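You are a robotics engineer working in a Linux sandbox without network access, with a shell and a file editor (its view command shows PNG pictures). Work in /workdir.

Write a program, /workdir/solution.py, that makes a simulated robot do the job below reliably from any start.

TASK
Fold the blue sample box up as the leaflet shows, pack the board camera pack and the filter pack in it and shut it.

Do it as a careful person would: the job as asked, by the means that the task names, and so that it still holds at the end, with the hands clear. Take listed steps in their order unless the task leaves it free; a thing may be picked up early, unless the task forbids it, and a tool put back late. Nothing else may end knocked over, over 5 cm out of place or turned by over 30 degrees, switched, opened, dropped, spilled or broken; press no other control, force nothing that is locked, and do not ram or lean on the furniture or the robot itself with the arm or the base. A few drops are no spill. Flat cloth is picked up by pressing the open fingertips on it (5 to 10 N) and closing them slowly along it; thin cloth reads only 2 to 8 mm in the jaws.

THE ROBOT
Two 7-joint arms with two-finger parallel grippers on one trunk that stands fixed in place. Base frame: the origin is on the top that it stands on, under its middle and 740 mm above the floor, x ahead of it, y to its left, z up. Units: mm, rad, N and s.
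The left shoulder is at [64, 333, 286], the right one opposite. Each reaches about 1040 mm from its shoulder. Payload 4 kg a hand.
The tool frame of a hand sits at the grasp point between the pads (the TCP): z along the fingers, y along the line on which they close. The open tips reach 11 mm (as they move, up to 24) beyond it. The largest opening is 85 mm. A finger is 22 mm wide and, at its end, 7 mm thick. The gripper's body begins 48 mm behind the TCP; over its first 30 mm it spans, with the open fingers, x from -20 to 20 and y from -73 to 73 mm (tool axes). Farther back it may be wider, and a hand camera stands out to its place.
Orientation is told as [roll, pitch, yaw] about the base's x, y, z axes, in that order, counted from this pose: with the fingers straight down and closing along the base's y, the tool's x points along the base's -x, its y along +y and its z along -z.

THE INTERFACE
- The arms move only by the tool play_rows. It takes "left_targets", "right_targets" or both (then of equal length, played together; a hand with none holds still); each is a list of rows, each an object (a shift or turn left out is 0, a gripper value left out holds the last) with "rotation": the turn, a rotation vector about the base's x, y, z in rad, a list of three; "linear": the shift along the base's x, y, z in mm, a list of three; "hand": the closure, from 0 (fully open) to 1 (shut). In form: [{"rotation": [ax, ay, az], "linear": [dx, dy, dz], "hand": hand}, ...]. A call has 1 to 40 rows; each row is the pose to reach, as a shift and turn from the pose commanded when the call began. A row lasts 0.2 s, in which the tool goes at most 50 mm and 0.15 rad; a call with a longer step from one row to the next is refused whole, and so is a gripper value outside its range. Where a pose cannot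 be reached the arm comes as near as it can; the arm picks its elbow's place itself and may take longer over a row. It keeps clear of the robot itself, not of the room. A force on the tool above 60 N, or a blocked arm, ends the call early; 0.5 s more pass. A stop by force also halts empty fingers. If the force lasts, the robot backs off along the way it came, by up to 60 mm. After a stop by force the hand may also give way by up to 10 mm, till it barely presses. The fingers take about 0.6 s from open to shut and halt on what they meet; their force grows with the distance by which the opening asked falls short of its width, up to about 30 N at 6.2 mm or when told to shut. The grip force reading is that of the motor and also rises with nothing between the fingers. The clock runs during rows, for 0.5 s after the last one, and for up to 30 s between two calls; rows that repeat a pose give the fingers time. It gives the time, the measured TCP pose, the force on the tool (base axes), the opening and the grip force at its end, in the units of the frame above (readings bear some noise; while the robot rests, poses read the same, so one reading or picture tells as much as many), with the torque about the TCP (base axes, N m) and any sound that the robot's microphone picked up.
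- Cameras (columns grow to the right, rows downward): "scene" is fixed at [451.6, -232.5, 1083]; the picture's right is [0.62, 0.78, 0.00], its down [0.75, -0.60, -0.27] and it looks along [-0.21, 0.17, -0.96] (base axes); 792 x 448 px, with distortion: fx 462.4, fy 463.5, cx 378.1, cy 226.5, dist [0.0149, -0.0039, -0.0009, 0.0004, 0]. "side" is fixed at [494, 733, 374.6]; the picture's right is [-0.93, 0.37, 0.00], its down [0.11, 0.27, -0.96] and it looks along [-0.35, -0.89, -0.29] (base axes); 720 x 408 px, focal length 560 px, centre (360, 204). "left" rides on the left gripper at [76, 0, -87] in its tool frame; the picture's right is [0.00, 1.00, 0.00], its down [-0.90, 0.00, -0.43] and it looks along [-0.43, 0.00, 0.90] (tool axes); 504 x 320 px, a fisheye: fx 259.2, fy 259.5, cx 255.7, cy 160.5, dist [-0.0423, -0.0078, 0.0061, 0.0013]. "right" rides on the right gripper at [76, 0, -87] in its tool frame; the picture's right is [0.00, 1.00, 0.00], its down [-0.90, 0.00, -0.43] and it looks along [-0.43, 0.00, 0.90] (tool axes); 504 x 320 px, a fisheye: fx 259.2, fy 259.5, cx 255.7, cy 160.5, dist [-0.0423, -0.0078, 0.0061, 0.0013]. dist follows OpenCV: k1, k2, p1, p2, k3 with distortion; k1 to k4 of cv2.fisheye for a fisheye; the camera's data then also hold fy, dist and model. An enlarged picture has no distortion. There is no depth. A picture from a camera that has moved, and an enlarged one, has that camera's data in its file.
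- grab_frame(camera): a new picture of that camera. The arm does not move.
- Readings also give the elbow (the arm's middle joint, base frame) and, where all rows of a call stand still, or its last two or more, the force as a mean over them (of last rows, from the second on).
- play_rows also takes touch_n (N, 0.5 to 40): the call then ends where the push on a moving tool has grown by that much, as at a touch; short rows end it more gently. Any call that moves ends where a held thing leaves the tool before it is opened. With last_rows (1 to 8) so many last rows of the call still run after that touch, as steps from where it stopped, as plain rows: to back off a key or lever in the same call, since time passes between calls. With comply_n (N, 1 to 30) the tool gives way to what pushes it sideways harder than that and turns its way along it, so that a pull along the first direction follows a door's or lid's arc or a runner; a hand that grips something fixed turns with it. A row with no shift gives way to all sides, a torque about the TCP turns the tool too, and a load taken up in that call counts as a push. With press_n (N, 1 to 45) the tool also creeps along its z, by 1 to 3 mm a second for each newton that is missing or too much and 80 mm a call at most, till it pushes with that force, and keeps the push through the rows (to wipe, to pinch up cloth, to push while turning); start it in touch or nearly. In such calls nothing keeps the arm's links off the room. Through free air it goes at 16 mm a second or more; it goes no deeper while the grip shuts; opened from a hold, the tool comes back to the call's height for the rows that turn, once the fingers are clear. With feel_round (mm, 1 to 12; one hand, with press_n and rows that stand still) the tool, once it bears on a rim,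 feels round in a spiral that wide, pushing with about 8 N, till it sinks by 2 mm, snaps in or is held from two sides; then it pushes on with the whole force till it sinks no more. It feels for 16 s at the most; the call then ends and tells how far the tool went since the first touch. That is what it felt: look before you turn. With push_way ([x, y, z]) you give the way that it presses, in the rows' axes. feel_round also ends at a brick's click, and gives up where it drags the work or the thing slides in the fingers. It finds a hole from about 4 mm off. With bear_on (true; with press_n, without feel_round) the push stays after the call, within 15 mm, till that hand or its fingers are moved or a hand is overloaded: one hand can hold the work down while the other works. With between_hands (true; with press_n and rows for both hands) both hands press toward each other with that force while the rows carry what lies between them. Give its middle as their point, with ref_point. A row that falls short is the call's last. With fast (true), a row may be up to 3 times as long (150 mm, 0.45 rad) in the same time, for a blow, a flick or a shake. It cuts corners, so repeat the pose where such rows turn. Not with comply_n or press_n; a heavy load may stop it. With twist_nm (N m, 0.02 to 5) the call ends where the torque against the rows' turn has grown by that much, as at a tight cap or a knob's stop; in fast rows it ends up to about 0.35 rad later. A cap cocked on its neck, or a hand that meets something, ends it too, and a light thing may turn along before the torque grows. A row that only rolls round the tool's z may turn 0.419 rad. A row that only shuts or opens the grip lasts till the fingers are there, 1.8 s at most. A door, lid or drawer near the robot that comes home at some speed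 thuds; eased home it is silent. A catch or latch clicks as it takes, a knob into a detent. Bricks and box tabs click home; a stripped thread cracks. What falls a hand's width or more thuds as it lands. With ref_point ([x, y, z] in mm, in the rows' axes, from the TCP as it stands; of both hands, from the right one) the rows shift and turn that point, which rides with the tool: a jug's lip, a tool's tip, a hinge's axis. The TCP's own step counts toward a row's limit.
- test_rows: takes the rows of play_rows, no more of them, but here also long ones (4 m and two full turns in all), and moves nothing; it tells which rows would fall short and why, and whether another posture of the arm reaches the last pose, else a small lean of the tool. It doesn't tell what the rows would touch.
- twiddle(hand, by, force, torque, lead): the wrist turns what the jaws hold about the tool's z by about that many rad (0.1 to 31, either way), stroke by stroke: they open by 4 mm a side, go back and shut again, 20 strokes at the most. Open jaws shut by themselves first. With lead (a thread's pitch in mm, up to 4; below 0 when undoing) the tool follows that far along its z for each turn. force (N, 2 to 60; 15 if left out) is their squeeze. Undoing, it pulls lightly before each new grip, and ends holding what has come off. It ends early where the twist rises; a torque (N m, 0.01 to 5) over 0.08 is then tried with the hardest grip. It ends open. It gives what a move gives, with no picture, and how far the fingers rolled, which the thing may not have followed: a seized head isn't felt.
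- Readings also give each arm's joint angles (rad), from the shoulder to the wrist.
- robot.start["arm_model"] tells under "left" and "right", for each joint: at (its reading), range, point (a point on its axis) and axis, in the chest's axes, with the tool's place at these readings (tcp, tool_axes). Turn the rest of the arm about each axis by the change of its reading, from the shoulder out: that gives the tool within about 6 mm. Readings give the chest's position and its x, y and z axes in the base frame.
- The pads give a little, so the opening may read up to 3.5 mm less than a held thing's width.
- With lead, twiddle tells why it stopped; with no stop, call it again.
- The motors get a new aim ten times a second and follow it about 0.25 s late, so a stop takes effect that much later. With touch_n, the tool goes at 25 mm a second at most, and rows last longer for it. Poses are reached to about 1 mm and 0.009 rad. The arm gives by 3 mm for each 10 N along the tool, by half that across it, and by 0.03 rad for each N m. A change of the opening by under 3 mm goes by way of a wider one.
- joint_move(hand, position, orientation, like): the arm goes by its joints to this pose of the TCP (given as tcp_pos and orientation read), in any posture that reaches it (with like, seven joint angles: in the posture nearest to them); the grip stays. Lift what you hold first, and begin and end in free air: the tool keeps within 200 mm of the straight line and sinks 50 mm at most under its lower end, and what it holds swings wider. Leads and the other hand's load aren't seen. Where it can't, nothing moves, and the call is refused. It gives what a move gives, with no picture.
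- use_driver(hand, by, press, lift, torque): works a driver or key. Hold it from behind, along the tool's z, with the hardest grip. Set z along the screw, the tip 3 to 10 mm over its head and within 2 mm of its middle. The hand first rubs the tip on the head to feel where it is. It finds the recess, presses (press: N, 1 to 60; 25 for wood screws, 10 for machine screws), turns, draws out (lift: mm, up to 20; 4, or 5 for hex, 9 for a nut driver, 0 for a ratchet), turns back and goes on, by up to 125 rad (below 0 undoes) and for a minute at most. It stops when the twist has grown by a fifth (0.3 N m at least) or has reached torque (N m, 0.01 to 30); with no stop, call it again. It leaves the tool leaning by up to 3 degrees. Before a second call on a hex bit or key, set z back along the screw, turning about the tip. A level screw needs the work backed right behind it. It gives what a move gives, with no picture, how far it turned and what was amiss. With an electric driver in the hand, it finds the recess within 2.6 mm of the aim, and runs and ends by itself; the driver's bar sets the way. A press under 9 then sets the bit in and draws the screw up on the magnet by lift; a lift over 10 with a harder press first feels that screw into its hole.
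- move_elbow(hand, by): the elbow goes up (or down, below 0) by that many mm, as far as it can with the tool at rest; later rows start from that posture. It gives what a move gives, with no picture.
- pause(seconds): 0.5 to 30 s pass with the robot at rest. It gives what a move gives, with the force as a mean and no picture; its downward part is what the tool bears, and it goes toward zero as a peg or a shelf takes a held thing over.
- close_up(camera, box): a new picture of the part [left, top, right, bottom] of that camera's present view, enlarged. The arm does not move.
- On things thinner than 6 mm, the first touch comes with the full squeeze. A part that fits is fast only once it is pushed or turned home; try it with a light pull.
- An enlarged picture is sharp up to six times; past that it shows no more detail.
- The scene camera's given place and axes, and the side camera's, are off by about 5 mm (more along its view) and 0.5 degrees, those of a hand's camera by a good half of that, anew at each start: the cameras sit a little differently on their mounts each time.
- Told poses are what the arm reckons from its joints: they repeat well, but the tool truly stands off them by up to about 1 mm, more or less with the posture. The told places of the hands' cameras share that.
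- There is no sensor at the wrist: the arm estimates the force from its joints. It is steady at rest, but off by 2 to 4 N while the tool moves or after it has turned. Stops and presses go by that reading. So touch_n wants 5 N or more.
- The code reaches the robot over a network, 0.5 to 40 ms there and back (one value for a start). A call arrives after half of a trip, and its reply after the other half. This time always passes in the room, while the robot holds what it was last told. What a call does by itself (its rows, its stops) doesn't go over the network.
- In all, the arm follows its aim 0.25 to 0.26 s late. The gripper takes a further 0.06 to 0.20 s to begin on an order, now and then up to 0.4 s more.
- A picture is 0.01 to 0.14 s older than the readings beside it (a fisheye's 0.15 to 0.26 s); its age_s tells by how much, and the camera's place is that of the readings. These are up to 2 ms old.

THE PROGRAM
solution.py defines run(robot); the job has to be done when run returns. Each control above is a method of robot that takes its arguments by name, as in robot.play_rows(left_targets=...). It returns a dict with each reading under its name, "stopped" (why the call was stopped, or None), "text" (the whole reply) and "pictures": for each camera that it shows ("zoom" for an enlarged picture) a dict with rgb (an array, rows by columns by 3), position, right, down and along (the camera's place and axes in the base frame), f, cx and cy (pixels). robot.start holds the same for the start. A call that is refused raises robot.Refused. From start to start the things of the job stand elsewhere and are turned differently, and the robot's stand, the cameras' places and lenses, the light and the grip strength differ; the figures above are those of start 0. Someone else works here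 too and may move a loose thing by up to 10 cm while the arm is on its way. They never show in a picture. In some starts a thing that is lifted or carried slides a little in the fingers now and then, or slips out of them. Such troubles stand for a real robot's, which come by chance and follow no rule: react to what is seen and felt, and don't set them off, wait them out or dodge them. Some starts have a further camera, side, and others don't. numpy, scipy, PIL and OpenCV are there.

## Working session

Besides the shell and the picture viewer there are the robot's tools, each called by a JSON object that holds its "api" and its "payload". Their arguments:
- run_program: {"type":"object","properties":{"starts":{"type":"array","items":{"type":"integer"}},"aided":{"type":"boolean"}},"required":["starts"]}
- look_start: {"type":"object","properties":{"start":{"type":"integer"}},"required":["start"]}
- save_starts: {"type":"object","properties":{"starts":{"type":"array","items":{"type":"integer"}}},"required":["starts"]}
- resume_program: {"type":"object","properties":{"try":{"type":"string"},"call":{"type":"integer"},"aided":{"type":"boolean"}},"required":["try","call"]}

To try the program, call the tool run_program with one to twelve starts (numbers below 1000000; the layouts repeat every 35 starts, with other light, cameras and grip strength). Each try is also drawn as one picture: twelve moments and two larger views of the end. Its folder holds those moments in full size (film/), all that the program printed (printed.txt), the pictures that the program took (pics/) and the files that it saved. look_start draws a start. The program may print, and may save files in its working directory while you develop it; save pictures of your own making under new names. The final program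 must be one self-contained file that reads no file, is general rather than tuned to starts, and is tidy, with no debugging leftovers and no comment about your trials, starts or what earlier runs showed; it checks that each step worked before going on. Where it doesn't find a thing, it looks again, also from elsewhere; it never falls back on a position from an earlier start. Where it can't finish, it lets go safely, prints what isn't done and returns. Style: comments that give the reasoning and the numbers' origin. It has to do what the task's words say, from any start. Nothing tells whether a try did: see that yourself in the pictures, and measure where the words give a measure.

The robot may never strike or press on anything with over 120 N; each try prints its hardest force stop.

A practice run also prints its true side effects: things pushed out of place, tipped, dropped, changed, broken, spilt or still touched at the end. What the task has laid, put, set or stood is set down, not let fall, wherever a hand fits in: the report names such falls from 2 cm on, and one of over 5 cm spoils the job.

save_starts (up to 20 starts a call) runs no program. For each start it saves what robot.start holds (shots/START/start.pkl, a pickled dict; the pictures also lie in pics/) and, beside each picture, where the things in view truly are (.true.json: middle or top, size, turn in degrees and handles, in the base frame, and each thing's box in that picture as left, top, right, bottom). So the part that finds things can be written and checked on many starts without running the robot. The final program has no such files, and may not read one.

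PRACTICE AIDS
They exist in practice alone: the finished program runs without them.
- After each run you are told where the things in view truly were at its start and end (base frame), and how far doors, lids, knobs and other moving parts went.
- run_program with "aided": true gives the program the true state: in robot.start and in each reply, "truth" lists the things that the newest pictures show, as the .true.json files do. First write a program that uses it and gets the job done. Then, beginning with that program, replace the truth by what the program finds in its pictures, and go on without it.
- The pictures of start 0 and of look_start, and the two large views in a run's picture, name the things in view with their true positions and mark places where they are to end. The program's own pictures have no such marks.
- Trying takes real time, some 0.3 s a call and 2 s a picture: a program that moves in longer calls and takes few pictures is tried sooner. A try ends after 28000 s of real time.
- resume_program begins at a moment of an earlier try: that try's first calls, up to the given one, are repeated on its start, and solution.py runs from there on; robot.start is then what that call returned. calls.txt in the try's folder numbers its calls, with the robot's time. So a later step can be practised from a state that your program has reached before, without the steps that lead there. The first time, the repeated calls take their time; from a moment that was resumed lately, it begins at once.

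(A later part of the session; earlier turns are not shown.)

```bash
cd /workdir/dev; cat src/1_geo.py src/2_see.py
```

```text
"""Fold the blue sample box as its leaflet shows, pack the two packs and shut it.

Lengths are in mm, angles in degrees, forces in N.  Most moves are written in the
box frame: origin on the table under the middle of the box's floor, x along its
long side, y toward the lid, z up.  The box is folded with its lid toward the
robot, so the box's +x side (side = +1) is the left arm's and -x the right arm's.

Creased card springs back to about 0.6 of the angle at which it was held for a
few seconds, so whatever has to stand square by itself is first folded to 150.
"""
import time

import cv2
import numpy as np
from scipy.optimize import least_squares, minimize
from scipy.spatial.transform import Rotation

X, Y, Z = np.eye(3)
HAND = {1: "left", -1: "right"}


class Trouble(Exception):
    """A step did not come out as it should."""


class OutOfReach(Trouble):
    """An arm fell short of a pose."""


# ------------------------------------------------------------------ geometry

def vec(*values):
    return np.array(values, float)


def unit(v):
    return np.asarray(v, float) / np.linalg.norm(v)


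def sin(angle):
    return np.sin(np.radians(angle))


def cos(angle):
    return np.cos(np.radians(angle))


def tan(angle):
    return np.tan(np.radians(angle))


def wrap(angle):
    return (angle + 180) % 360 - 180


def heading(v):
    return np.degrees(np.arctan2(v[1], v[0]))


def rot(axis, angle):
    return Rotation.from_rotvec(axis * np.radians(angle)).as_matrix()


def rotvec(matrix):
    return Rotation.from_matrix(matrix).as_rotvec()


class Place:
    """Where a thing stands on the table: its middle and its turn."""

    def __init__(self, x, y, yaw):
        self.middle = vec(x, y, 0)
        self.yaw = wrap(yaw)
        self.axes = rot(Z, yaw)

    def world(self, points):
        return np.asarray(points, float) @ self.axes.T + self.middle

    def local(self, points):
        return (np.asarray(points, float) - self.middle) @ self.axes

    def numbers(self):
        return vec(self.middle[0], self.middle[1], self.yaw)

    def near(self, other, distance, angle):
        return (np.linalg.norm(self.middle - other.middle) < distance
                and abs(wrap(self.yaw - other.yaw)) < angle)


# ----------------------------------------------------------------- the blank
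# The die cut of this kind of box, measured on enlarged pictures.  The card is
# 3 thick and its creases lie in its middle plane.

HALF_CARD = 1.5
HALF_LENGTH, HALF_DEPTH = 88, 54        # of the floor, to its creases
WALL = 61                               # front and back wall, crease to crease
LID = 104.5
RIM = 64                                # top of a rolled side wall
EAR_CREASE, WING_CREASE = 85, 77


def rectangle(x0, x1, y0, y1):
    return [(x0, y0), (x1, y0), (x1, y1), (x0, y1)]


def mirrored(half):
    return half + [(-x, y) for x, y in reversed(half)]


class Panel:
    """One panel of the blank, with points every 4 mm round its flat outline."""

    def __init__(self, parent, outline, crease, axis):
        self.parent, self.crease, self.axis = parent, vec(*crease, HALF_CARD), axis
        corners = np.array(outline, float)
        turning = np.sign(cv2.contourArea(corners.astype(np.float32), True))
        points, normals = [], []
        for a, b in zip(corners, np.roll(corners, -1, 0)):
            count = max(1, round(np.linalg.norm(b - a) / 4))
            along = unit(b - a)
            for k in range(count):
                points.append([*(a + (b - a) * (k + .5) / count), HALF_CARD])
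                normals.append(turning * vec(along[1], -along[0], 0))
        self.points, self.normals = np.array(points), np.array(normals)


def die_cut():
    ear = [(85, 56.5), (130, 56.5), (134.5, 61), (134.5, 97), (109, 111.5), (85, 113)]
    wing = [(77, 117.5), (100, 127), (109, 135), (115, 143), (128.5, 160), (128.5, 194),
            (77, 212.5)]
    inner = [(156, 51), (214.3, 48.3), (214.3, 38), (217.5, 36), (217.5, 20), (214.3, 18)]
    inner += [(x, -y) for x, y in reversed(inner)]
    front = mirrored([(85.5, -54), (85.5, -115), (10.5, -115), (7.4, -107.6), (3, -105)])
    tuck = mirrored([(72.5, 219.5), (72.5, 256), (67, 269), (54.5, 274)])
    panels = {"floor": Panel(None, rectangle(-88, 88, -54, 54), (0, 0), X),
              "front": Panel("floor", front, (0, -54), -X),
              "back": Panel("floor", rectangle(-85.5, 85.5, 54, 115), (0, 54), X),
              "lid": Panel("back", rectangle(-78.5, 78.5, 115, 219.5), (0, 115), X),
              "tuck": Panel("lid", tuck, (0, 219.5), X)}
    for side in (1, -1):
        for name, parent, outline, crease in (
                ("front ear", "front", [(x, -y) for x, y in ear], EAR_CREASE),
                ("back ear", "back", ear, EAR_CREASE),
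                ("wing", "lid", wing, WING_CREASE),
                ("outer", "floor", rectangle(88, 149.5, -55.3, 55.3), 88),
                ("rim", ("outer", side), rectangle(149.5, 156, -51, 51), 149.5),
                ("inner", ("rim", side), inner, 156)):
            panels[name, side] = Panel(parent, [(side * x, y) for x, y in outline],
                                       (side * crease, 0), -side * Y)
    return panels


PANELS = die_cut()
OUTLINE = np.vstack([panel.points[::3] for panel in PANELS.values()])


def panel_frame(name, folds):
    """Turn and shift that take a panel from the flat blank to its folded place."""
    panel = PANELS[name]
    if panel.parent is None:
        return np.eye(3), np.zeros(3)
    turn, shift = panel_frame(panel.parent, folds)
    own = rot(panel.axis, folds.get(name, 0))
    return turn @ own, turn @ (panel.crease - own @ panel.crease) + shift


def hangs_on(name, other):
    return name is not None and (name == other or hangs_on(PANELS[name].parent, other))


def cut_edge(name):
    """The points of a panel's outline that lie on no crease."""
    points = PANELS[name].points
    others = np.vstack([panel.points for other, panel in PANELS.items() if other != name])
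    return points[np.linalg.norm(points[:, None] - others, axis=2).min(1) > 2.5]


def is_steady(name, folds):
    """Whether a panel's place is certain: it lies flat or is locked at 90."""
    if name is None:
        return True
    return folds.get(name, 0) in (0, 90) and is_steady(PANELS[name].parent, folds)


class Pack:
    """A pack and the print on its top: title, dark dot, blue stripe with a logo."""

    WIDTH = 48

    def __init__(self, name, length, height, ground, dot_y, dot_radius):
        self.name, self.length, self.height = name, length, height
        self.place = None
        self.out_of_reach = []          # grips that the arms could not take where it lies
        x, y = np.meshgrid(np.arange(.25, length, .5) - length / 2, np.arange(-23.75, 24, .5))
        top = np.ones(x.shape + (3,), np.float32) * np.float32(ground)
        top[(abs(y - 14.7) < 2.7) & (abs(x) < .41 * length)] *= .65
        top[np.hypot(x, y - dot_y) < dot_radius] = (55, 55, 55)
        top[y < -11] = (55, 85, 135)
        top[(abs(y + 17.5) < 3.5) & (abs(x) < .24 * length)] = (135, 160, 195)
        inside = np.s_[3:-2:3, 3:-2:3]
        self.points = np.c_[x[inside].ravel(), y[inside].ravel()]
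        self.colours = cv2.GaussianBlur(top, (0, 0), 3)[inside].reshape(-1, 3)
        self.yellow = ground[0] > 2 * ground[2]


def the_packs():
    return [Pack("board camera pack", 70, 19, (231, 226, 216), -2, 8),
            Pack("filter pack", 56, 18, (204, 163, 37), 0, 6.3)]


# -------------------------------------------------------------------- seeing

def sample(image, pixels):
    """The image's values at these pixels; NaN outside of it."""
    flat = np.float32(pixels).reshape(-1, 2)
    padded = np.zeros((-(-len(flat) // 1024) * 1024, 2), np.float32)
    padded[:len(flat)] = flat
    values = cv2.remap(image, padded.reshape(-1, 1024, 2), None, cv2.INTER_LINEAR,
                       borderValue=(np.nan,) * 4)
    values = values.reshape(-1, *image.shape[2:])[:len(flat)]
    return values.reshape(pixels.shape[:-1] + image.shape[2:])


class View:
    """One picture.  mount is the camera's error on its mount: shift, then turn (rad)."""

    def __init__(self, camera, picture, mount):
        self.camera, self.data, self.mount = camera, picture, mount
        self.position = np.array(picture["position"], float)
        self.axes = np.array([picture[k] for k in ("right", "down", "along")], float).T
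        # Table, floor and arms are grey, so the picture's median gives the colour cast.
        rgb = np.float32(picture["rgb"])
        lit = rgb[rgb.sum(2) > 150]
        cast = np.median(lit / lit.mean(1, keepdims=True), 0) if len(lit) else np.ones(3)
        self.rgb = rgb / np.float32(cast)
        soft = cv2.GaussianBlur(self.rgb, (0, 0), .7)
        self.bright = soft.mean(2)
        self.blue = soft[..., 2] - soft[..., 0]
        # (blue - red) / brightness is about 1 on the card, lit or shaded, and 0 on grey.
        self.card = np.clip((self.blue / (self.bright + 10) - .2) / .4, 0, 1)

    def project(self, points, mount=None):
        mount = self.mount if mount is None else mount
        axes = self.axes @ Rotation.from_rotvec(mount[3:]).as_matrix()
        x, y, z = np.moveaxis((points - self.position - self.axes @ mount[:3]) @ axes, -1, 0)
        k = self.data.get("dist")
        if self.data.get("model") == "fisheye":
            r = np.hypot(x, y) + 1e-9
            t = np.minimum(np.arctan2(r, z), 1.4)
            scale = t * np.polyval([*k[::-1], 1], t * t) / r
            x, y = x * scale, y * scale
        else:
            x, y = (np.clip(v / np.maximum(z, 1), -2, 2) for v in (x, y))
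            if k is not None:
                r2 = x * x + y * y
                scale = 1 + r2 * (k[0] + r2 * (k[1] + r2 * k[4]))
                x, y = (x * scale + 2 * k[2] * x * y + k[3] * (r2 + 2 * x * x),
                        y * scale + 2 * k[3] * x * y + k[2] * (r2 + 2 * y * y))
        f = self.data["f"]
        return np.stack([f * x + self.data["cx"], self.data.get("fy", f) * y + self.data["cy"]], -1)


def silhouette(view, place, folds):
    """Points, outward normals and tangents (box frame) where steady card meets the table."""
    eye = place.local(view.position)
    cover = np.zeros((1200, 1600), np.uint8)
    margin = 300                        # so that card outside of the picture is covered too
    edges = []
    for name, panel in PANELS.items():
        turn, shift = panel_frame(name, folds)
        face = panel.points @ turn.T + shift
        face += turn[:, 2] * HALF_CARD * np.sign((eye - face[0]) @ turn[:, 2])
        cv2.fillPoly(cover, [np.int32(np.round(view.project(place.world(face)) + margin))], 1)
        if is_steady(name, folds) and abs(unit(eye - face.mean(0)) @ turn[:, 2]) > .2:
            edges.append([face, panel.normals @ turn.T, np.cross(panel.normals, Z) @ turn.T])
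    edges = np.concatenate(edges, 1)
    pixels, ways, scale = edge_in_picture(view, place, *edges)
    reach = np.maximum(scale[:, None] * vec(4, 8), vec(2.5, 4))
    beyond = pixels[:, None] + ways[:, None] * reach[..., None] + margin
    free = sample(np.float32(cover), beyond).sum(1) < .1
    return edges[:, free]


def edge_in_picture(view, place, points, normals, tangents):
    """Pixels of edge points, their normals in the picture, and pixels for each mm."""
    pixels = view.project(place.world(points))
    out, along = (view.project(place.world(points + way)) - pixels for way in (normals, tangents))
    out -= along * ((out * along).sum(1) / ((along * along).sum(1) + 1e-9))[:, None]
    scale = np.linalg.norm(out, axis=1) + 1e-9
    return pixels, out / scale[:, None], scale


def search_box(views, folds, guess, span, turn_span):
    """Coarse search: the place at which the silhouette has card inside and none outside."""
    step = 10 if span > 60 else 5
    shifts = np.arange(-span, span + 1, step)
    grid = np.stack(np.meshgrid(shifts, shifts, [0]), -1).reshape(-1, 1, 3)
    outlines = []
    for view in views:
        points, normals, _ = silhouette(view, guess, folds)
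        every = max(1, len(points) // 90)
        outlines.append((points[::every], normals[::every]))
    best = (-np.inf, guess)
    for turn in np.arange(-turn_span, turn_span + .1, step / 2):
        place = Place(*guess.middle[:2], guess.yaw + turn)
        score = np.zeros(len(grid))
        for view, (points, normals) in zip(views, outlines):
            inside, outside = (
                sample(view.card, view.project(place.world(points + way * normals) + grid))
                for way in (-step, step))
            score += np.nansum(inside - outside, 1)
        k = score.argmax()
        if score[k] > best[0]:
            best = (score[k], Place(*(place.middle + grid[k, 0])[:2], place.yaw))
    return best[1]


def find_edges(view, place, folds, reach):
    """Where, within reach of each silhouette point, the picture steps from card to table."""
    points, normals, tangents = silhouette(view, place, folds)
    pixels, ways, scale = edge_in_picture(view, place, points, normals, tangents)
    steps = np.arange(-24, 24.1, .5)
    lines = pixels[:, None] + ways[:, None] * steps[:, None]
    blue, card, bright = (sample(image, lines) for image in (view.blue, view.card, view.bright))
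    found = []
    for k in range(len(points)):
        drop = np.nan_to_num(blue[k, :-4] - blue[k, 4:])
        drop[abs(steps[2:-2]) > np.clip(reach * scale[k], 1.5, 19)] = 0
        i = drop.argmax() + 2
        if not 7 <= i < len(steps) - 7:
            continue
        # The black fingers hide card too: beyond a true edge lies something lighter.
        if card[k, i - 6] > .6 and card[k, i + 6] < .35 and bright[k, i + 6] > .7 * bright[k, i - 6]:
            profile = blue[k, i - 6:i + 7]
            share = (profile - profile[-1]) / (profile[0] - profile[-1] + 1e-6)
            found.append((k, steps[i - 6] + .5 * (np.clip(share, 0, 1).sum() - .5)))
    keep = np.array([k for k, _ in found], int)
    seen = pixels[keep] + ways[keep] * np.array([offset for _, offset in found])[:, None]
    return points[keep], normals[keep], seen, ways[keep]


def fit_box(views, folds, place, known, calibrate=False):
    """Refine the box's place on its edges.  Returns it, how well they fix it, and the mounts.

    known is None or (place, normal) of a wall that is held: the jaws fix the box's
    turn and its place along that normal, which counts as 20 edge points each.
    With calibrate, the cameras' mounts are fitted too, held by their stated
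    tolerances (3 mm and 0.3 degrees on a hand, 5 mm and 0.5 degrees when fixed).
    """
    cameras = sorted({view.camera for view in views}) if calibrate else []
    spread = np.concatenate([vec(3, 3, 3, .005, .005, .005) * (1.7 if name == "scene" else 1)
                             for name in cameras] + [[]])
    values = np.concatenate([place.numbers(), np.zeros(len(spread))])

    def mounts(values):
        return dict(zip(cameras, (values[3:] * spread).reshape(-1, 6)))

    def off_the_jaws(values):
        if known is None:
            return []
        return 20 ** .5 * vec(known[0].local(vec(*values[:2], 0)) @ known[1],
                              100 * np.radians(wrap(values[2] - known[0].yaw)))

    def misses(values, edges):
        place, fitted = Place(*values[:3]), mounts(values)
        return np.concatenate([
            ((view.project(place.world(points), fitted.get(view.camera)) - seen) * ways).sum(1)
            for view, (points, _, seen, ways) in zip(views, edges)])

    for reach, tolerance in ((12, 2), (6, 1), (3, .6)):
        edges = [find_edges(view, Place(*values[:3]), folds, reach) for view in views]
        if sum(len(edge[0]) for edge in edges) < 12:
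            return place, 0, {}
        start = values[:3].copy()
        for _ in range(3):              # points that miss by more than the tolerance lose weight
            weights = 1 / np.hypot(1, misses(values, edges) / tolerance)
            values = least_squares(
                lambda v: np.r_[weights * misses(v, edges), off_the_jaws(v), v[3:], (v[:3] - start) / 30],
                values, method="lm").x
        for view in views:
            view.mount = mounts(values).get(view.camera, view.mount)
    # Firmness: the number of edge points that hold the place in its least held direction.
    points, normals = (np.vstack([edge[k] for edge in edges]) for k in (0, 1))
    rows = np.c_[normals[:, :2], np.cross(points, normals)[:, 2] / 100][abs(misses(values, edges)) < 1.2]
    held = rows.T @ rows + (0 if known is None else 20 * np.diag([*abs(known[1][:2]), 1]))
    return Place(*values[:3]), np.linalg.eigvalsh(held)[0], mounts(values)


def fold_angle(view, place, folds, name):
    """The angle at which the cut edges of a panel, and of those that hang on it, show best.

    A cut edge shows its brown flutes, so it stands out against blue card as well.
    """
    contrast = cv2.morphologyEx(view.card, cv2.MORPH_GRADIENT, np.ones((3, 3)))
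    contrast = cv2.GaussianBlur(contrast, (0, 0), 1)
    edges = {each: cut_edge(each) for each in PANELS if hangs_on(each, name)}

    def score(angle):
        frames = {each: panel_frame(each, {**folds, name: angle}) for each in edges}
        points = np.vstack([edges[each] @ turn.T + shift for each, (turn, shift) in frames.items()])
        return np.nansum(sample(contrast, view.project(place.world(points))))

    return max(range(-20, 121, 4), key=score)


def print_match(view, pack, z, poses):
    """Correlation of the pack's print with the picture, for rows of (x, y, yaw)."""
    c, s = cos(poses[:, 2:]), sin(poses[:, 2:])
    x, y = pack.points.T
    points = np.stack([poses[:, :1] + c * x - s * y, poses[:, 1:2] + s * x + c * y,
                       np.full((len(poses), len(x)), float(z))], -1)
    seen = sample(view.rgb, view.project(points))
    yellow = seen[..., 0].mean(1) > 1.35 * seen[..., 2].mean(1)
    seen, model = seen - seen.mean(1, keepdims=True), pack.colours - pack.colours.mean(0)
    match = (seen * model).sum((1, 2)) / np.sqrt(((seen ** 2).sum((1, 2)) + 1) * (model ** 2).sum())
    return np.where(yellow == pack.yellow, np.nan_to_num(match), 0)


def find_pack(view, pack, z, xs, ys):
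    """The pack with its top at height z within these ranges, and how well its print matches."""
    step = 1.5
    x, y = np.meshgrid(np.arange(*xs, step), np.arange(*ys, step))
    plane = sample(view.bright, view.project(np.stack([x, y, np.full(x.shape, float(z))], -1)))
    plane = np.nan_to_num(plane)
    # Every dark spot of about the dot's size is tried in all turns.
    spot = cv2.GaussianBlur(plane, (0, 0), 7) - cv2.GaussianBlur(plane, (0, 0), 2.5)
    peaks = np.flatnonzero((spot == cv2.dilate(spot, np.ones((7, 7)))) & (spot > 4) & (plane > 0))
    peaks = peaks[np.argsort(-spot.flat[peaks])[:150]]
    if not len(peaks):
        return None, 0
    poses = np.array([(x.flat[k], y.flat[k], yaw) for k in peaks for yaw in range(0, 360, 15)])
    best = (None, 0)
    for k in np.argsort(-print_match(view, pack, z, poses))[:3]:
        fit = minimize(lambda pose: -print_match(view, pack, z, pose[None])[0], poses[k],
                       method="Nelder-Mead",
                       options={"initial_simplex": poses[k] + np.r_[[[0, 0, 0]], np.diag([2, 2, 6])],
                                "xatol": .1, "fatol": 1e-4})
        if -fit.fun > best[1]:
            best = (Place(*fit.x), -fit.fun)
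    return best
```

```bash
cd /workdir/dev; cat src/3_arms.py; cat dbg.py
```

```text
# ------------------------------------------------------------------ the arms

SIDE = {"left": 1, "right": -1}
SHOULDER = {"left": vec(60, 330, 286), "right": vec(60, -330, 286)}
WRIST = 309.5                           # from the wrist's centre to the TCP
OPEN = 85


def tool(camera_toward, lean_x=0, lean_y=0):
    """Axes of a hand that points down, its wrist leaning toward +x and +y."""
    z = -unit([tan(lean_x), tan(lean_y), 1])
    x = rot(Z, camera_toward) @ X
    x = unit(x - z * (x @ z))
    return np.stack([x, np.cross(z, x), z], 1)


def side_tool(side, camera_toward, lean_out=0, lean_y=0):
    """The same for either side of the box: 0 has the camera outward, -90 to the front."""
    return tool(camera_toward if side > 0 else 180 - camera_toward, side * lean_out, lean_y)


def tip_length(opening):
    """The fingertips swing on 57 mm links: 11 past the TCP when open, 24 when shut."""
    return np.sqrt(57.15 ** 2 - (opening / 2 - 6) ** 2) - 32.83


def closure(opening):
    return float(np.clip(1 - opening / 85.3, 0, 1))


def at_tips(tips, axes, opening):
    """A waypoint (TCP, axes, opening) from the point midway between the fingertips."""
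    return np.asarray(tips, float) - axes[:, 2] * tip_length(opening), axes, opening


def backed(waypoint, distance):
    """The waypoint drawn back along the fingers."""
    return waypoint[0] - distance * waypoint[1][:, 2], *waypoint[1:]


def shifted(waypoint, shift):
    return waypoint[0] + shift, *waypoint[1:]


def turned(waypoint, pivot, turn):
    return pivot + turn @ (waypoint[0] - pivot), turn @ waypoint[1], *waypoint[2:]


def tilt_and_spin(hand, position, axes):
    """A tilt vector and a spin about the vertical (rad) that give these axes.

    The last joint's stop lies where the camera points at the arm's own shoulder,
    so the spin is counted from the opposite way.  The folding poses come close to
    that stop from the arm's outer side, so the count runs 20 degrees farther there.
    """
    normal = np.cross(-Z, axes[:, 2])
    size = np.linalg.norm(normal)
    tilt = normal * np.arctan2(size, -axes[2, 2]) / max(size, 1e-12)
    upright = Rotation.from_rotvec(-tilt).as_matrix() @ axes
    outward = heading(position - WRIST * axes[:, 2] - SHOULDER[hand]) + 20 * SIDE[hand]
    return np.r_[tilt, np.radians(outward + wrap(heading(upright[:, 0]) - outward))]


def between(hand, start, end):
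    """How tilt and spin change from one waypoint to the next, keeping off the joint's stop."""
    change = tilt_and_spin(hand, *end[:2]) - tilt_and_spin(hand, *start[:2])
    short = np.radians(wrap(np.degrees(change[3])))
    if abs(short) < .8:
        change[3] = short
    return change


# Balls round a hand, in its tool frame: fingers, links, palm, camera, its bracket, wrist.
HAND_BALLS = np.array([(0, 35, 0, 18), (0, -35, 0, 18), (0, 42, -60, 28), (0, -42, -60, 28),
                       (0, 0, -110, 40), (76, 0, -95, 30), (-52, 0, -112, 26), (40, 0, -168, 45),
                       (0, 0, -190, 47), (0, 0, -250, 47), (0, 0, -310, 50)], float)
# Posts of the robot itself: the mast's foot, the mast, the two arm bases.
POSTS = [(vec(0, 0, 0), vec(0, 0, 70), 68), (vec(0, 0, 100), vec(-60, 0, 600), 30),
         (vec(60, 330, 0), vec(60, 330, 290), 52), (vec(60, -330, 0), vec(60, -330, 290), 52)]
# A leaflet that stands ahead leans back at 36 degrees from about this far out.
LEAFLET_FOOT = 340


def room(hand, waypoint, leaflet_ahead=False):
    """By how much a pose keeps clear of the robot and of the elbow's limit."""
    position, axes = waypoint[:2]
    wrist = position - WRIST * axes[:, 2]
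    balls = position + HAND_BALLS[:, :3] @ axes.T
    # With the elbow fully bent the wrist is 243 from the shoulder.  Far across the
    # middle, the hand would meet the other arm.
    gaps = [np.linalg.norm(wrist - SHOULDER[hand]) - 250, SIDE[hand] * wrist[1] + 260]
    for foot, head, radius in POSTS:
        share = np.clip((balls - foot) @ (head - foot) / np.sum((head - foot) ** 2), 0, 1)
        distance = np.linalg.norm(balls - foot - share[:, None] * (head - foot), axis=1)
        gaps.append((distance - HAND_BALLS[:, 3]).min() - radius)
    if leaflet_ahead:
        depth = (LEAFLET_FOOT - balls[:, 0]) * cos(36) + balls[:, 2] * sin(36)
        gaps.append((depth - HAND_BALLS[:, 3]).min())
    spin = np.degrees(tilt_and_spin(hand, position, axes)[3])
    gaps.append(168 - abs(wrap(spin - heading(wrist - SHOULDER[hand]))))
    return min(gaps)


class Arms:
    """Moves by waypoints (TCP, axes, opening) in the base frame."""

    LEVEL = np.diag([-1., 1, -1])       # the axes at which the orientation reads zero

    def __init__(self, robot):
        self.robot, self.readings = robot, dict(robot.start)
        self.aim = {hand: self.pose(hand) for hand in SHOULDER}
        self.holds = {}                 # hand: least opening while it still has its thing
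        self.pressing = set()
        self.clicks = 0

    def pose(self, hand):
        axes = Rotation.from_euler("xyz", self.readings[hand + "_orientation"]).as_matrix()
        return np.array(self.readings[hand + "_tcp_pos"], float), axes @ self.LEVEL

    def opening(self, hand):
        return self.readings[hand + "_opening"]

    def force(self, hand):
        return np.array(self.readings[hand + "_ft_force"], float)

    def joints(self, hand):
        return np.degrees(self.readings[hand + "_joint angles"])

    def take(self, reply):
        self.readings.update(reply)
        self.clicks += sum(line.count("click") for line in reply["text"].splitlines()
                           if line.startswith("heard"))
        return reply

    def wait(self, seconds):
        self.take(self.robot.pause(seconds=seconds))
        self.check_holds()

    def reset_posture(self, hand, waypoint):
        """By the joints to a pose ahead of the shoulder, with the elbow up."""
        orientation = Rotation.from_matrix(waypoint[1] @ self.LEVEL).as_euler("xyz")
        try:
            self.take(self.robot.joint_move(hand=hand, position=waypoint[0].tolist(),
                                            orientation=orientation.tolist(),
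                                            like=[-.2, .2, 0, 1.8, 0, 1.3, .2]))
        except self.robot.Refused:
            pass                        # it goes on in the posture that it has
        self.aim[hand] = self.pose(hand)

    def raise_elbow(self, hand):
        try:
            self.take(self.robot.move_elbow(hand=hand, by=200))
        except self.robot.Refused:
            pass                        # it is as high as it gets
        self.aim[hand] = self.pose(hand)

    def check_holds(self):
        for hand, least in list(self.holds.items()):
            if self.opening(hand) < least:
                del self.holds[hand]
                raise Trouble(f"the {hand} hand lost its hold")

    def here(self, hand):
        """The waypoint from which the hand's next rows are counted."""
        if hand in self.pressing:
            self.aim[hand] = self.pose(hand)
        return *self.aim[hand][:2], None

    def rows(self, ways, speed):
        """Cut equally long lists of waypoints into rows of 0.2 s."""
        rows, last = {hand: [] for hand in ways}, {hand: self.here(hand) for hand in ways}
        for ends in zip(*ways.values()):
            ends = dict(zip(ways, ends))
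            changes = {hand: between(hand, last[hand], ends[hand]) for hand in ways}
            count = int(np.ceil(max(1, *(
                max(np.linalg.norm(ends[hand][0] - last[hand][0]) / (.2 * speed),
                    np.linalg.norm(changes[hand]) / .135) - 1e-6 for hand in ways))))
            for hand, end in ends.items():
                start = tilt_and_spin(hand, *last[hand][:2])
                for share in np.arange(1, count + 1) / count:
                    state = start + share * changes[hand]
                    axes = Rotation.from_rotvec(state[:3]).as_matrix() @ tool(np.degrees(state[3]))
                    rows[hand].append((last[hand][0] + share * (end[0] - last[hand][0]), axes, end[2]))
            last = ends
        return rows

    def play(self, rows, options):
        targets = {}
        for hand, own in rows.items():
            position, axes = self.aim[hand][:2]
            targets[hand + "_targets"] = [
                {"linear": (row[0] - position).tolist(), "rotation": rotvec(row[1] @ axes.T).tolist(),
                 **({} if row[2] is None else {"hand": closure(row[2])})} for row in own]
        reply = self.take(self.robot.play_rows(**targets, **options))
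        if "press_n" in options:
            self.pressing |= set(rows)
        for hand in SHOULDER:
            if reply["stopped"] or hand + " hand out of reach" in reply["text"] or (
                    hand in rows and "press_n" in options):
                self.aim[hand] = self.pose(hand)
            elif hand in rows:
                self.aim[hand] = rows[hand][-1]
        return reply

    def ease(self, hand):
        """End a press.  The arm gives 0.3 for each N, so its true aim lay that much deeper."""
        lifted = shifted(self.here(hand), (5 + .35 * np.linalg.norm(self.force(hand))) * Z)
        self.play({hand: [lifted] * 2}, {})
        self.pressing.remove(hand)
        self.aim[hand] = self.pose(hand)

    def move_both(self, ways, speed=200, **options):
        """Play the waypoints.  Returns whether a touch ended them."""
        if "press_n" not in options:
            for hand in self.pressing & set(ways):
                self.ease(hand)
        rows, restarts = self.rows(ways, speed), 0
        first = next(iter(rows))
        while rows[first]:
            part = {hand: own[:40] for hand, own in rows.items()}
            reply = self.play(part, options)
            self.check_holds()
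            if not reply["stopped"]:
                rows = {hand: own[40:] for hand, own in rows.items()}
            elif "as much as was asked" in reply["text"]:
                return True
            elif "left the tool" in reply["text"] and restarts < 4:
                # Card that only leant on a finger ends a call this way too: go on from there.
                restarts += 1
                done = int(reply["text"].split("stopped in row")[1].split()[0])
                rest = {hand: own[max(0, done - 1):] or own[-1:] for hand, own in rows.items()}
                rows = self.rows(rest, 240)
            else:
                raise Trouble(f"a move was stopped: {reply['stopped']}")
        for hand, way in ways.items():
            if "press_n" not in options and np.linalg.norm(self.aim[hand][0] - way[-1][0]) > 12:
                raise OutOfReach(f"the {hand} hand cannot reach its place")
        return False

    def move(self, hand, *waypoints, **options):
        return self.move_both({hand: waypoints}, **options)

    def shift(self, hand, shift, **options):
        return self.move(hand, shifted(self.here(hand), shift), **options)

    def set_jaws(self, hand, opening):
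        self.holds.pop(hand, None)
        self.move(hand, (*self.here(hand)[:2], opening))

    def grasp(self, hand, least, most, what):
        self.set_jaws(hand, 0)
        if not least <= self.opening(hand) <= most:
            raise Trouble(f"the {hand} hand did not get hold of {what}")
        self.holds[hand] = least

    def touch(self, hand, way, what):
        """The force of a moving arm reads up to 4 off, so 6 is the lightest sure touch."""
        if not self.shift(hand, way, touch_n=6):
            raise Trouble(f"the {hand} hand did not feel {what}")

    def reach_in(self, hand, grip, what):
        """The last way to a grip, by feel: the thing may have been moved since it was seen."""
        if self.move(hand, grip, touch_n=10) and np.linalg.norm(self.here(hand)[0] - grip[0]) > 5:
            raise Trouble(f"a finger of the {hand} hand ran into {what}")

    def press(self, hand, force, way=-Z):
        """Bear down from a touch and stay so while the other hand works."""
        self.move(hand, *[self.here(hand)] * 7, press_n=force, bear_on=True,
                  push_way=unit(way).tolist())



# ======================= development hooks =======================
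import pickle,traceback,glob
np.set_printoptions(precision=1,suppress=True,linewidth=200)
SHN={'front wall':'F','back wall':'B','right front ear':'rfe','left front ear':'lfe','right back ear':'rbe','left back ear':'lbe','right outer wall':'ro','right wall top':'rt','right inner wall':'ri','left outer wall':'lo','left wall top':'lt','left inner wall':'li','lid':'L','right lid wing':'rw','left lid wing':'lw','tuck flap':'T'}
def fm(v,n=0): return '('+' '.join(f'{x:.{n}f}' for x in v)+')'
class Proxy:
    def __init__(s,r): s._r=r;s.n=0;s.start=r.start;s.Refused=r.Refused;s.last=r.start;s.fmax=0;s.log=open('trace.txt','w');s.jl=open('joints.txt','w');s.where=''
    def __getattr__(s,k):
        def f(**kw):
            o=getattr(s._r,k)(**kw);s.n+=1;s.last={**s.last,**o}
            ex=[l for l in o['text'].split('\n') if any(w in l for w in('out of reach','stopped','heard')) and 'as much as was asked' not in l and k!='move_elbow']
            if ex: print(f'   [{s.n}] >>',' | '.join(ex)[:230])
            st=[x.name+':'+str(x.lineno) for x in traceback.extract_stack()[:-1] if x.name not in('f','g','play','move','move_both','run','<module>','<listcomp>')][-3:]
            s.log.write(f"{s.n} {k} {'/'.join(st)} {s.state(True)}\n");s.log.flush()
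            s.jl.write(f"{s.n} {st[-1].split(':')[0] if st else ''}/{st[0].split(':')[0] if st else ''} "+' '.join(h[0].upper()+fm(np.degrees(s.last[h+'_joint angles']))+'e'+fm(s.last[h+'_elbow']) for h in('left','right'))+'\n');s.jl.flush()
            return o
        return f
    def truth(s): return {t['name'].replace('blue sample box ',''):t for t in s.last.get('truth',[])}
    def state(s,hands=False):
        T=s.truth();b=T.get('blue sample box');o=s.last;t=f"t={o['time_s']:.0f} "
        if hands:
            for h in('left','right'): t+=f"{h[0].upper()}{fm(o[h+'_tcp_pos'])} F{fm(o[h+'_ft_force'])} o{o[h+'_opening']:.0f} "
        if b: t+=f"box{fm(b['centre'])}{b['yaw']:.0f},{b['tilt']:.0f} "
        return t+' '.join(f"{v}={T[k]['now']:.0f}" for k,v in SHN.items() if k in T and abs(T[k]['now'])>=1)
def hook(name,after):
    old=getattr(Job,name)
    def g(self,*a,**k):
        r=old(self,*a,**k);after(self,r,*a,**k);return r
    setattr(Job,name,g)
_fit=fit_box;FIRM=[0]
def fit_box(*a,**k):
    r=_fit(*a,**k);FIRM[0]=r[1];return r
def _loc(j,r,views,calibrate=False):
    p=j.robot;b=p.truth().get('blue sample box');e=fm(j.box.numbers()-vec(*b['centre'][:2],b['yaw']),1) if b else ''
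    pickle.dump((p.n,[(v.camera,v.mount) for v in views],j.box.numbers(),j.folds,b),open(f'loc{p.n:03d}.pkl','wb'))
    print(f'  [{p.n}] locate {r} {fm(j.box.numbers(),1)} err{e} f{FIRM[0]:.0f}')
hook('locate',_loc)
def _spot(j,r,pack,*a):
    t=j.robot.truth().get(pack.name)
    print(f'  [{j.robot.n}] spot {pack.name[:6]} {r}',fm(pack.place.numbers()) if r else '',(fm(t['centre']),t['yaw']) if t else '')
hook('spot',_spot)
hook('press_lid',lambda j,r:print(f'  press_lid {r:.1f}',j.robot.state()))
hook('steer_tuck',lambda j,r:print(f'  steered',j.robot.state()))
hook('fold_seen',lambda j,r,v,name:print(f'  seen {name} {r}'))
hook('is_packed',lambda j,r,k,v:print(f'  packed {r}',fm(j.box.local(k.place.middle)[:2],1),round(wrap(k.place.yaw-j.box.yaw))) if r else 0)
_bo=Job.back_off
def _back(j):
    import sys
    print(f'  [{j.robot.n}] at',[x.name+':'+str(x.lineno) for x in traceback.extract_tb(sys.exc_info()[2])][1:],j.robot.state(True));_bo(j)
Job.back_off=_back
def run(robot):
    p=Proxy(robot);job=Job(p);steps=job.steps();names=[s[1].__name__+''.join(str(a) for a in s[2] if isinstance(a,int)) for s in steps];i0=0;t0=time.time()
    if RESUME:
        d=glob.glob(f'/workdir/runs/{RESUME[0]}*')[0];i0=names.index(RESUME[1])
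        S=pickle.load(open(glob.glob(d+f'/**/st_{RESUME[1]}.pkl',recursive=True)[0],'rb'))
        p.n=S['n'];job.box=S['box'] is not None and Place(*S['box']);job.folds=S['folds'];job.mounts=S['mounts'];job.leaflet_ahead=S['la']
        for k,q in zip(job.packs,S['packs']): k.place=None if q is None else Place(*q)
        job.arms.aim,job.arms.holds,job.arms.pressing=S['aim'],S['holds'],S['pressing'];job.__dict__.update(S.get('more',{}))
    for nm,st in list(zip(names,steps))[i0:]:
        pickle.dump(dict(n=p.n,box=job.box.numbers() if job.box else None,folds=job.folds,mounts=job.mounts,la=job.leaflet_ahead,packs=[k.place.numbers() if k.place else None for k in job.packs],aim=job.arms.aim,holds=job.arms.holds,pressing=job.arms.pressing,more=dict(walls_held=job.walls_held)),open(f'st_{nm}.pkl','wb'))
        if nm==STOP: break
        print(f'[{p.n}] == {nm} real{time.time()-t0:.0f} {p.state()}')
        try:
            if not job.see_through(*st[1:]): print('GAVE UP');break
        except Exception as e:
            print('FAILED',repr(e),[x.name+':'+str(x.lineno) for x in traceback.extract_tb(e.__traceback__)]);break
    job.look('scene');print(f'[{p.n}] END real{time.time()-t0:.0f}',p.state(True));print(' '*3000)
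```

```bash
cd /workdir/runs; grep -v '^ *$' 042_start5/printed.txt | cut -c1-220 | head -150
```

```text
[0] == survey real0 t=0 box(217 -13 2)111,0 
  [10] locate True (216.4 -12.9 110.5) err(-0.6 0.1 -0.5) f537
  [10] spot board  True (180 -289 -172) ('(181 -289 10)', -172.0)
  [10] spot filter True (180 336 -46) ('(180 337 9)', -45.0)
[10] == clear_table real57 t=20 box(217 -13 2)111,0 
  [14] spot board  True (180 -290 -172) ('(181 -289 10)', -172.0)
  [27] spot board  True (245 -372 180) ('(246 -372 10)', -180.0)
  [29] spot filter True (179 337 -46) ('(180 337 9)', -45.0)
  [42] spot filter True (245 372 -0) ('(246 372 9)', 0.0)
[42] == raise_flat_front real150 t=85 box(217 -13 2)111,0 
  [45] locate True (216.2 -13.1 110.5) err(-0.8 -0.1 -0.5) f224
  [51] locate True (216.2 -13.1 110.4) err(-0.8 -0.1 -0.6) f446
  [56] locate True (216.2 -12.8 110.4) err(-0.8 0.2 -0.6) f98
[68] == crease_back real234 t=129 box(216 -13 2)111,0 F=90
  [73] locate True (260.7 1.2 89.4) err(0.7 0.2 -0.6) f54
  [94] locate True (229.4 -0.0 89.6) err(0.4 -1.0 -0.4) f18
  seen back 60
[94] == stand_walls real368 t=179 box(229 1 2)90,0 F=90 B=58
  [96] locate True (229.5 -0.3 89.8) err(0.5 -0.3 -0.2) f21
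  [117] locate True (229.2 1.4 90.4) err(0.2 0.4 0.4) f41
  seen front 80
  seen back 84
[117] == fold_ears-1 real505 t=237 box(229 1 2)90,0 F=82 B=83 rfe=-4 lfe=-4 lbe=-17 L=1
  [126] locate True (249.2 -1.0 89.7) err(0.2 0.0 -0.3) f20
  [141] locate True (248.8 -0.9 89.6) err(-0.2 0.1 -0.4) f20
  seen ('back ear', -1) 92
  seen ('front ear', -1) 96
[141] == fold_ears1 real682 t=299 box(249 -1 2)90,0 F=90 B=85 rfe=-4 lfe=87 rbe=-17 lbe=83 L=1
  [151] locate True (249.9 1.9 90.0) err(0.9 0.9 0.0) f20
  [166] locate True (249.5 1.7 90.1) err(0.5 0.7 0.1) f21
  seen ('back ear', 1) 80
  seen ('front ear', 1) 84
[166] == fold_side1 real872 t=364 box(249 1 2)90,0 F=90 B=86 rfe=87 lfe=86 rbe=83 lbe=83 L=1 lw=1
  [168] locate True (249.7 0.2 90.0) err(-0.3 1.2 0.0) f19
   [182] >> heard: click, click
[186] == fold_side-1 real970 t=402 box(249 0 2)90,0 F=90 B=84 rfe=90 lfe=86 rbe=90 lbe=83 ro=90 rt=81 ri=99 rw=1
  [191] locate True (248.3 0.0 90.0) err(-0.7 -1.0 0.0) f58
   [205] >> heard: click, click
[209] == pack_in12 real1070 t=446 box(249 0 2)90,0 F=90 rfe=90 lfe=90 rbe=90 lbe=90 ro=90 rt=81 ri=100 lo=90 lt=81 li=99 lw=1
  [216] locate True (247.4 -0.1 89.8) err(-1.6 -0.1 -0.2) f48
  [216] spot board  False  ('(246 -372 10)', -180.0)
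  [216] spot board  True (245 -373 -180) ('(246 -372 10)', -180.0)
  [220] spot board  True (245 -373 180) ('(246 -372 10)', -180.0)
  [231] locate True (247.6 -0.1 90.0) err(-1.4 -0.1 -0.0) f50
  [231] spot board  True (242 11 180) ('(243 10 13)', -180.0)
  packed True (11.0 5.7) 90
[231] == make_room real1131 t=483 box(249 0 2)90,0 rfe=90 lfe=90 ro=90 rt=80 ri=99 lo=90 lt=80 li=99 rw=1 lw=1
  [240] locate True (247.6 -0.1 89.8) err(-1.4 -0.1 -0.2) f49
  [240] spot board  True (242 50 -179) ('(243 49 13)', -178.0)
  packed True (49.6 6.1) 91
[240] == pack_in-16 real1153 t=498 box(249 0 2)90,0 rfe=90 lfe=90 ro=90 rt=80 ri=99 lo=90 lt=80 li=99 rw=1 lw=1
  [242] locate True (247.6 -0.1 89.8) err(-1.4 -0.1 -0.2) f49
  [242] spot filter False  ('(246 372 9)', 0.0)
  [242] spot filter True (245 373 0) ('(246 372 9)', 0.0)
  [245] spot filter True (245 373 -0) ('(246 372 9)', 0.0)
  [256] locate True (247.7 -0.3 89.9) err(-1.3 -0.3 -0.1) f48
  [256] spot filter True (242 -15 0) ('(243 -15 12)', 0.0)
  packed True (-14.7 5.4) -90
[256] == fold_wing1 real1198 t=530 box(249 0 2)90,0 rfe=90 lfe=90 ro=90 rt=80 ri=99 lo=90 lt=80 li=99 rw=1 lw=1
  [259] locate True (247.7 -0.3 89.9) err(-1.3 -0.3 -0.1) f50
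  [265] locate True (265.5 -40.2 90.0) err(-1.5 -0.2 -0.0) f54
  [277] locate True (265.3 -40.3 90.0) err(-0.7 0.7 -0.0) f52
  seen ('wing', 1) 88
[277] == fold_wing-1 real1291 t=573 box(266 -41 2)90,0 F=90 B=85 rfe=90 lfe=90 lbe=90 rt=80 ri=99 lo=90 lt=81 li=100 L=-1 lw=1
  [285] locate True (264.7 39.9 90.0) err(-1.3 0.9 0.0) f53
  [297] locate True (265.0 39.9 90.0) err(-1.0 -0.1 0.0) f54
  seen ('wing', -1) 96
[297] == crease_tuck real1407 t=618 box(266 40 2)90,0 F=90 B=86 rfe=90 lfe=90 rbe=90 ro=90 rt=80 ri=100 lt=80 li=99 L=-1 rw=91
  [299] locate True (250.4 40.1 90.0) err(-0.6 -0.9 0.0) f54
[307] == shut_lid real1456 t=640 box(266 40 2)90,0 F=90 B=86 rfe=90 rbe=90 ro=90 rt=80 ri=100 li=99 rw=91 lw=93 T=34
  [315] locate True (264.9 39.7 90.0) err(-1.1 -0.3 0.0) f33
  steered t=668 box(266 40 2)90,0 F=90 rfe=90 lfe=90 rbe=90 ro=90 rt=79 ri=100 lt=80 L=65 rw=91 lw=93 T=109
  press_lid 61.1 t=677 box(266 40 2)90,0 F=90 rfe=90 lfe=90 rbe=90 ro=90 rt=79 ri=100 lt=80 L=92 rw=91 lw=93 T=88
   [324] >> stopped in row 2 (left hand): the held thing left the tool; the commanded pose is now the measured one
  [329] locate True (265.4 40.0 89.8) err(-0.6 -0.0 -0.2) f80
[331] END real1547 t=687 L(359 420 245) F(-1 0 -2) o85 R(360 -420 245) F(-0 0 2) o85 box(266 40 2)90,0 F=90 rfe=90 lfe=90 rbe=90 ro=90 rt=79 ri=100 lo=90 lt=80 L=92 rw=91 T=88
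```

```bash
cd /workdir/runs; grep -v '^ *$' 042_start31/printed.txt | cut -c1-220 | head -120; ls 042_start5 042_start5/pics | head -150 | tr '\n' ' '
```

```text
[0] == survey real0 t=0 box(31 161 2)-72,0 
  [10] locate True (31.1 161.2 -72.2) err(0.1 0.2 -0.2) f370
  [10] spot board  True (158 450 -127) ('(157 450 10)', -127.0)
  [10] spot filter True (-3 -114 -123) ('(-3 -113 9)', -123.0)
[10] == clear_table real50 t=18 box(31 161 2)-72,0 
   [13] >> left hand out of reach, approached as far as the arm can: row 21 (row 21: the arm would meet the other arm; short by 19.0 mm and 0.0 rad)
Setback: the left hand cannot reach its place
  [13] at ['clear_table:1108', 'put_aside:1095', 'pick:1051', 'move:683', 'move_both:679'] t=45 L(125 -150 194) F(4 1 2) o78 R(360 -419 245) F(3 2 -2) o85 box(31 161 2)-72,0 
   [15] >> left hand out of reach, approached as far as the arm can: row 1 (row 1: the arm would meet the other arm; short by 22.0 mm and 0.0 rad)
While backing off, the left hand cannot reach its place
  [19] spot board  True (157 450 -127) ('(157 450 10)', -127.0)
  [22] spot filter True (-3 -113 -123) ('(-3 -113 9)', -123.0)
  [24] spot filter True (-3 -113 -124) ('(-3 -113 9)', -123.0)
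  [37] spot filter True (270 -234 1) ('(270 -235 9)', 1.0)
  [39] spot filter True (269 -235 -0) ('(270 -235 9)', 1.0)
  [52] spot filter True (246 -371 0) ('(245 -372 9)', 0.0)
[52] == raise_flat_front real188 t=113 box(31 161 2)-72,0 
  [55] locate True (30.9 161.1 -72.2) err(-0.1 0.1 -0.2) f144
   [61] >> stopped in row 2 (right hand): the held thing left the tool; the commanded pose is now the measured one
  [65] locate True (11.0 75.0 -80.8) err(0.0 0.0 0.2) f207
  [75] locate True (-18.2 116.7 -39.8) err(-0.2 0.7 0.2) f153
   [80] >> stopped in row 6 (left hand): the held thing left the tool; the commanded pose is now the measured one
   [82] >> stopped in row 2 (left hand): the held thing left the tool; the commanded pose is now the measured one
  [86] locate True (44.0 41.3 -44.0) err(-0.0 0.3 0.0) f190
  [96] locate True (84.5 108.4 -3.0) err(0.5 0.4 -0.0) f178
  [106] locate True (72.5 178.4 32.9) err(0.5 0.4 -0.1) f159
   [111] >> stopped in row 9 (right hand): the held thing left the tool; the commanded pose is now the measured one
  [117] locate True (88.8 26.4 25.5) err(13.8 -28.6 9.5) f19
  [127] locate True (39.6 108.4 50.2) err(-0.4 -0.6 0.2) f165
   [133] >> stopped in row 2 (right hand): the held thing left the tool; the commanded pose is now the measured one
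  [137] locate True (97.2 39.7 38.1) err(0.2 -0.3 0.1) f178
  [147] locate True (59.3 87.6 64.7) err(0.3 0.6 -0.3) f181
   [149] >> right hand out of reach, approached as far as the arm can: row 29 (row 29: the arm would meet the robot's body; short by 11.0 mm and 0.0 rad)
Setback: the right hand cannot reach its place
  [149] at ['raise_flat_front:1724', 'square_up:1250', 'drag:1158', 'approach:1150', 'move:683', 'move_both:679'] t=327 L(360 420 245) F(6 -1 1) o85 R(-26 193 116) F(1 -1 1) o70 box(59 87 2)65,0 
  [157] locate True (59.1 87.5 64.6) err(0.1 0.5 -0.4) f182
   [164] >> stopped in row 3 (right hand): the held thing left the tool; the commanded pose is now the measured one
  [168] locate True (136.5 30.4 64.0) err(-14.5 -65.6 -16.0) f29
  [178] locate True (154.5 161.8 94.7) err(0.5 -5.2 -0.3) f70
   [184] >> stopped in row 9 (right hand): the held thing left the tool; the commanded pose is now the measured one
   [186] >> stopped in row 2 (right hand): the held thing left the tool; the commanded pose is now the measured one
  [190] locate True (185.9 48.8 89.2) err(-0.1 -5.2 0.2) f45
   [196] >> stopped in row 2 (left hand): the held thing left the tool; the commanded pose is now the measured one
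  [200] locate True (194.1 22.5 87.0) err(0.1 -0.5 0.0) f233
   [205] >> stopped in row 2 (left hand): the held thing left the tool; the commanded pose is now the measured one
   [207] >> stopped in row 2 (left hand): the held thing left the tool; the commanded pose is now the measured one
  [211] locate True (192.6 9.4 86.6) err(-0.4 0.4 -0.4) f234
  [217] locate True (192.3 9.0 86.5) err(-0.7 -0.0 -0.5) f440
  [222] locate True (191.9 9.0 86.5) err(-1.1 0.0 -0.5) f100
[234] == crease_back real757 t=476 box(192 10 2)87,0 F=89
  [239] locate True (261.3 2.6 89.6) err(0.3 0.6 -0.4) f52
  [260] locate True (230.3 1.6 90.0) err(0.3 0.6 -0.0) f20
  seen back 60
[260] == stand_walls real911 t=526 box(230 1 2)90,0 F=89 B=58
  [262] locate True (229.9 0.1 89.8) err(0.9 0.1 -0.2) f19
  [283] locate True (228.9 0.5 90.2) err(-0.1 0.5 0.2) f36
  seen front 80
  seen back 88
[283] == fold_ears-1 real1045 t=584 box(229 0 2)90,0 F=82 B=86 rfe=-8 lfe=-8 lbe=-18
  [292] locate True (250.2 0.0 90.0) err(0.2 1.0 0.0) f21
  [307] locate True (250.2 0.2 90.0) err(0.2 0.2 0.0) f21
  seen ('back ear', -1) 88
  seen ('front ear', -1) 96
[307] == fold_ears1 real1209 t=648 box(250 0 2)90,0 F=90 B=86 rfe=-8 lfe=88 rbe=-18 lbe=83 L=1
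  [317] locate True (249.9 -1.1 90.3) err(-0.1 -0.1 0.3) f20
  [332] locate True (249.7 -1.4 90.5) err(-0.3 0.6 0.5) f20
  seen ('back ear', 1) 88
  seen ('front ear', 1) 96
[332] == fold_side1 real1386 t=713 box(250 -2 2)90,0 F=90 B=86 rfe=86 lfe=88 rbe=82 lbe=82 L=1 lw=1
  [334] locate True (249.7 -0.2 90.1) err(0.7 -0.2 0.1) f22
Setback: the tabs of a side wall did not click home
  [357] at ['fold_side:1514'] t=756 L(256 84 115) F(2 0 -0) o0 R(304 -54 58) F(-0 1 3) o3 box(249 1 2)90,0 F=90 rfe=86 lfe=88 rbe=82 lbe=82 ro=50 rt=44 ri=56 rw=1
  [370] locate True (249.0 0.9 89.9) err(-0.0 -0.1 -0.1) f57
  [375] locate True (249.9 35.5 90.0) err(-0.1 36.5 0.0) f24
Setback: the box has shifted under the hand that holds it
  [375] at ['fold_side:1503', 'hold:891', 'measure:926'] t=784 L(320 150 245) F(2 -1 0) o85 R(304 -55 57) F(0 0 1) o3 box(250 -1 2)90,0 F=90 B=83 rfe=86 lfe=88 rbe=82 lbe=82 ri=56 lw=1
  [384] locate True (248.4 34.0 90.7) err(-1.6 35.0 0.7) f14
  [389] locate True (249.9 -5.3 90.1) err(-0.1 30.7 0.1) f23
   [400] >> stopped in row 3 (left hand): the held thing left the tool; the commanded pose is now the measured one
Setback: the tabs of a side wall did not click home
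  [412] at ['fold_side:1514'] t=847 L(255 78 115) F(2 -0 -0) o0 R(304 -54 58) F(-2 -1 1) o3 box(249 -35 2)91,0 F=90 B=82 rfe=56 lfe=88 rbe=71 lbe=82 ro=6 rt=49 ri=52 rw=1
  [424] locate True (247.5 13.3 91.0) err(-1.5 48.3 0.0) f31
  [429] locate True (249.7 13.5 90.1) err(-0.3 62.5 0.1) f25
Setback: the box has shifted under the hand that holds it
  [429] at ['fold_side:1503', 'hold:891', 'measure:926'] t=871 L(320 152 244) F(2 -1 0) o85 R(304 -54 57) F(-1 2 -0) o3 box(250 -49 2)90,0 F=90 B=81 rfe=69 lfe=88 rbe=71 lbe=82 ro=9 ri=52 lw=1
  [438] locate True (248.2 -1.1 90.8) err(-1.8 47.9 0.8) f30
  [443] locate True (249.7 13.4 90.1) err(-0.3 62.4 0.1) f25
Setback: the box has shifted under the hand that holds it
  [443] at ['fold_side:1503', 'hold:891', 'measure:926'] t=893 L(320 152 245) F(1 0 1) o85 R(305 -54 58) F(0 0 2) o3 box(250 -49 2)90,0 F=90 B=80 rfe=69 lfe=88 rbe=71 lbe=82 ro=9 ri=52 lw=1
GAVE UP
[450] END real1771 t=903 L(359 419 245) F(2 0 -0) o85 R(360 -419 246) F(2 2 -0) o84 box(250 -49 2)90,0 F=86 lfe=88 lbe=82 rt=48 ri=52 rw=1 lw=1
042_start5: calls.txt film film.png joints.txt loc010.pkl loc045.pkl loc051.pkl loc056.pkl loc073.pkl loc094.pkl loc096.pkl loc117.pkl loc126.pkl loc141.pkl loc151.pkl loc166.pkl loc168.pkl loc191.pkl loc216.pkl loc231.pkl loc240.pkl loc242.pkl loc256.pkl loc259.pkl loc265.pkl loc277.pkl loc285.pkl loc297.pkl loc299.pkl loc315.pkl loc329.pkl pics printed.txt solution.py st_clear_table.pkl st_crease_back.pkl st_crease_tuck.pkl st_fold_ears-1.pkl st_fold_ears1.pkl st_fold_side-1.pkl st_fold_side1.pkl st_fold_wing-1.pkl st_fold_wing1.pkl st_make_room.pkl st_pack_in-16.pkl st_pack_in12.pkl st_raise_flat_front.pkl st_shut_lid.pkl st_stand_walls.pkl st_survey.pkl trace.txt  042_start5/pics: 000_left.json 000_left.png 000_right.json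 000_right.png 000_scene.json 000_scene.png 000_side.json 000_side.png 007_scene.json 007_scene.png 008_left.json 008_left.png 009_right.json 009_right.png 011_left.json 011_left.png 012_right.json 012_right.png 018_right.json 018_right.png 032_scene.json 032_scene.png 033_left.json 033_left.png 034_right.json 034_right.png 037_left.json 037_left.png 050_scene.json 050_scene.png 051_left.json 051_left.png 052_right.json 052_right.png 054_left.json 054_left.png 055_right.json 055_right.png 058_left.json 058_left.png 059_right.json 059_right.png 062_left.json 062_left.png 063_right.json 063_right.png 069_left.json 069_left.png 090_right.json 090_right.png 116_right.json 116_right.png 118_right.json 118_right.png 143_left.json 143_left.png 153_right.json 153_right.png 171_right.json 171_right.png 182_left.json 182_left.png 199_left.json 199_left.png 201_left.json 201_left.png 226_right.json 226_right.png 252_left.json 252_left.png 253_right.json 253_right.png 258_right.json 258_right.png 269_left.json 269_left.png 270_right.json 270_right.png 278_left.json 278_left.png 279_right.json 279_right.png 280_left.json 280_left.png 281_right.json 281_right.png 284_left.json 284_left.png 295_left.json 295_left.png 296_right.json 296_right.png 298_left.json 298_left.png 299_right.json 299_right.png 
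```

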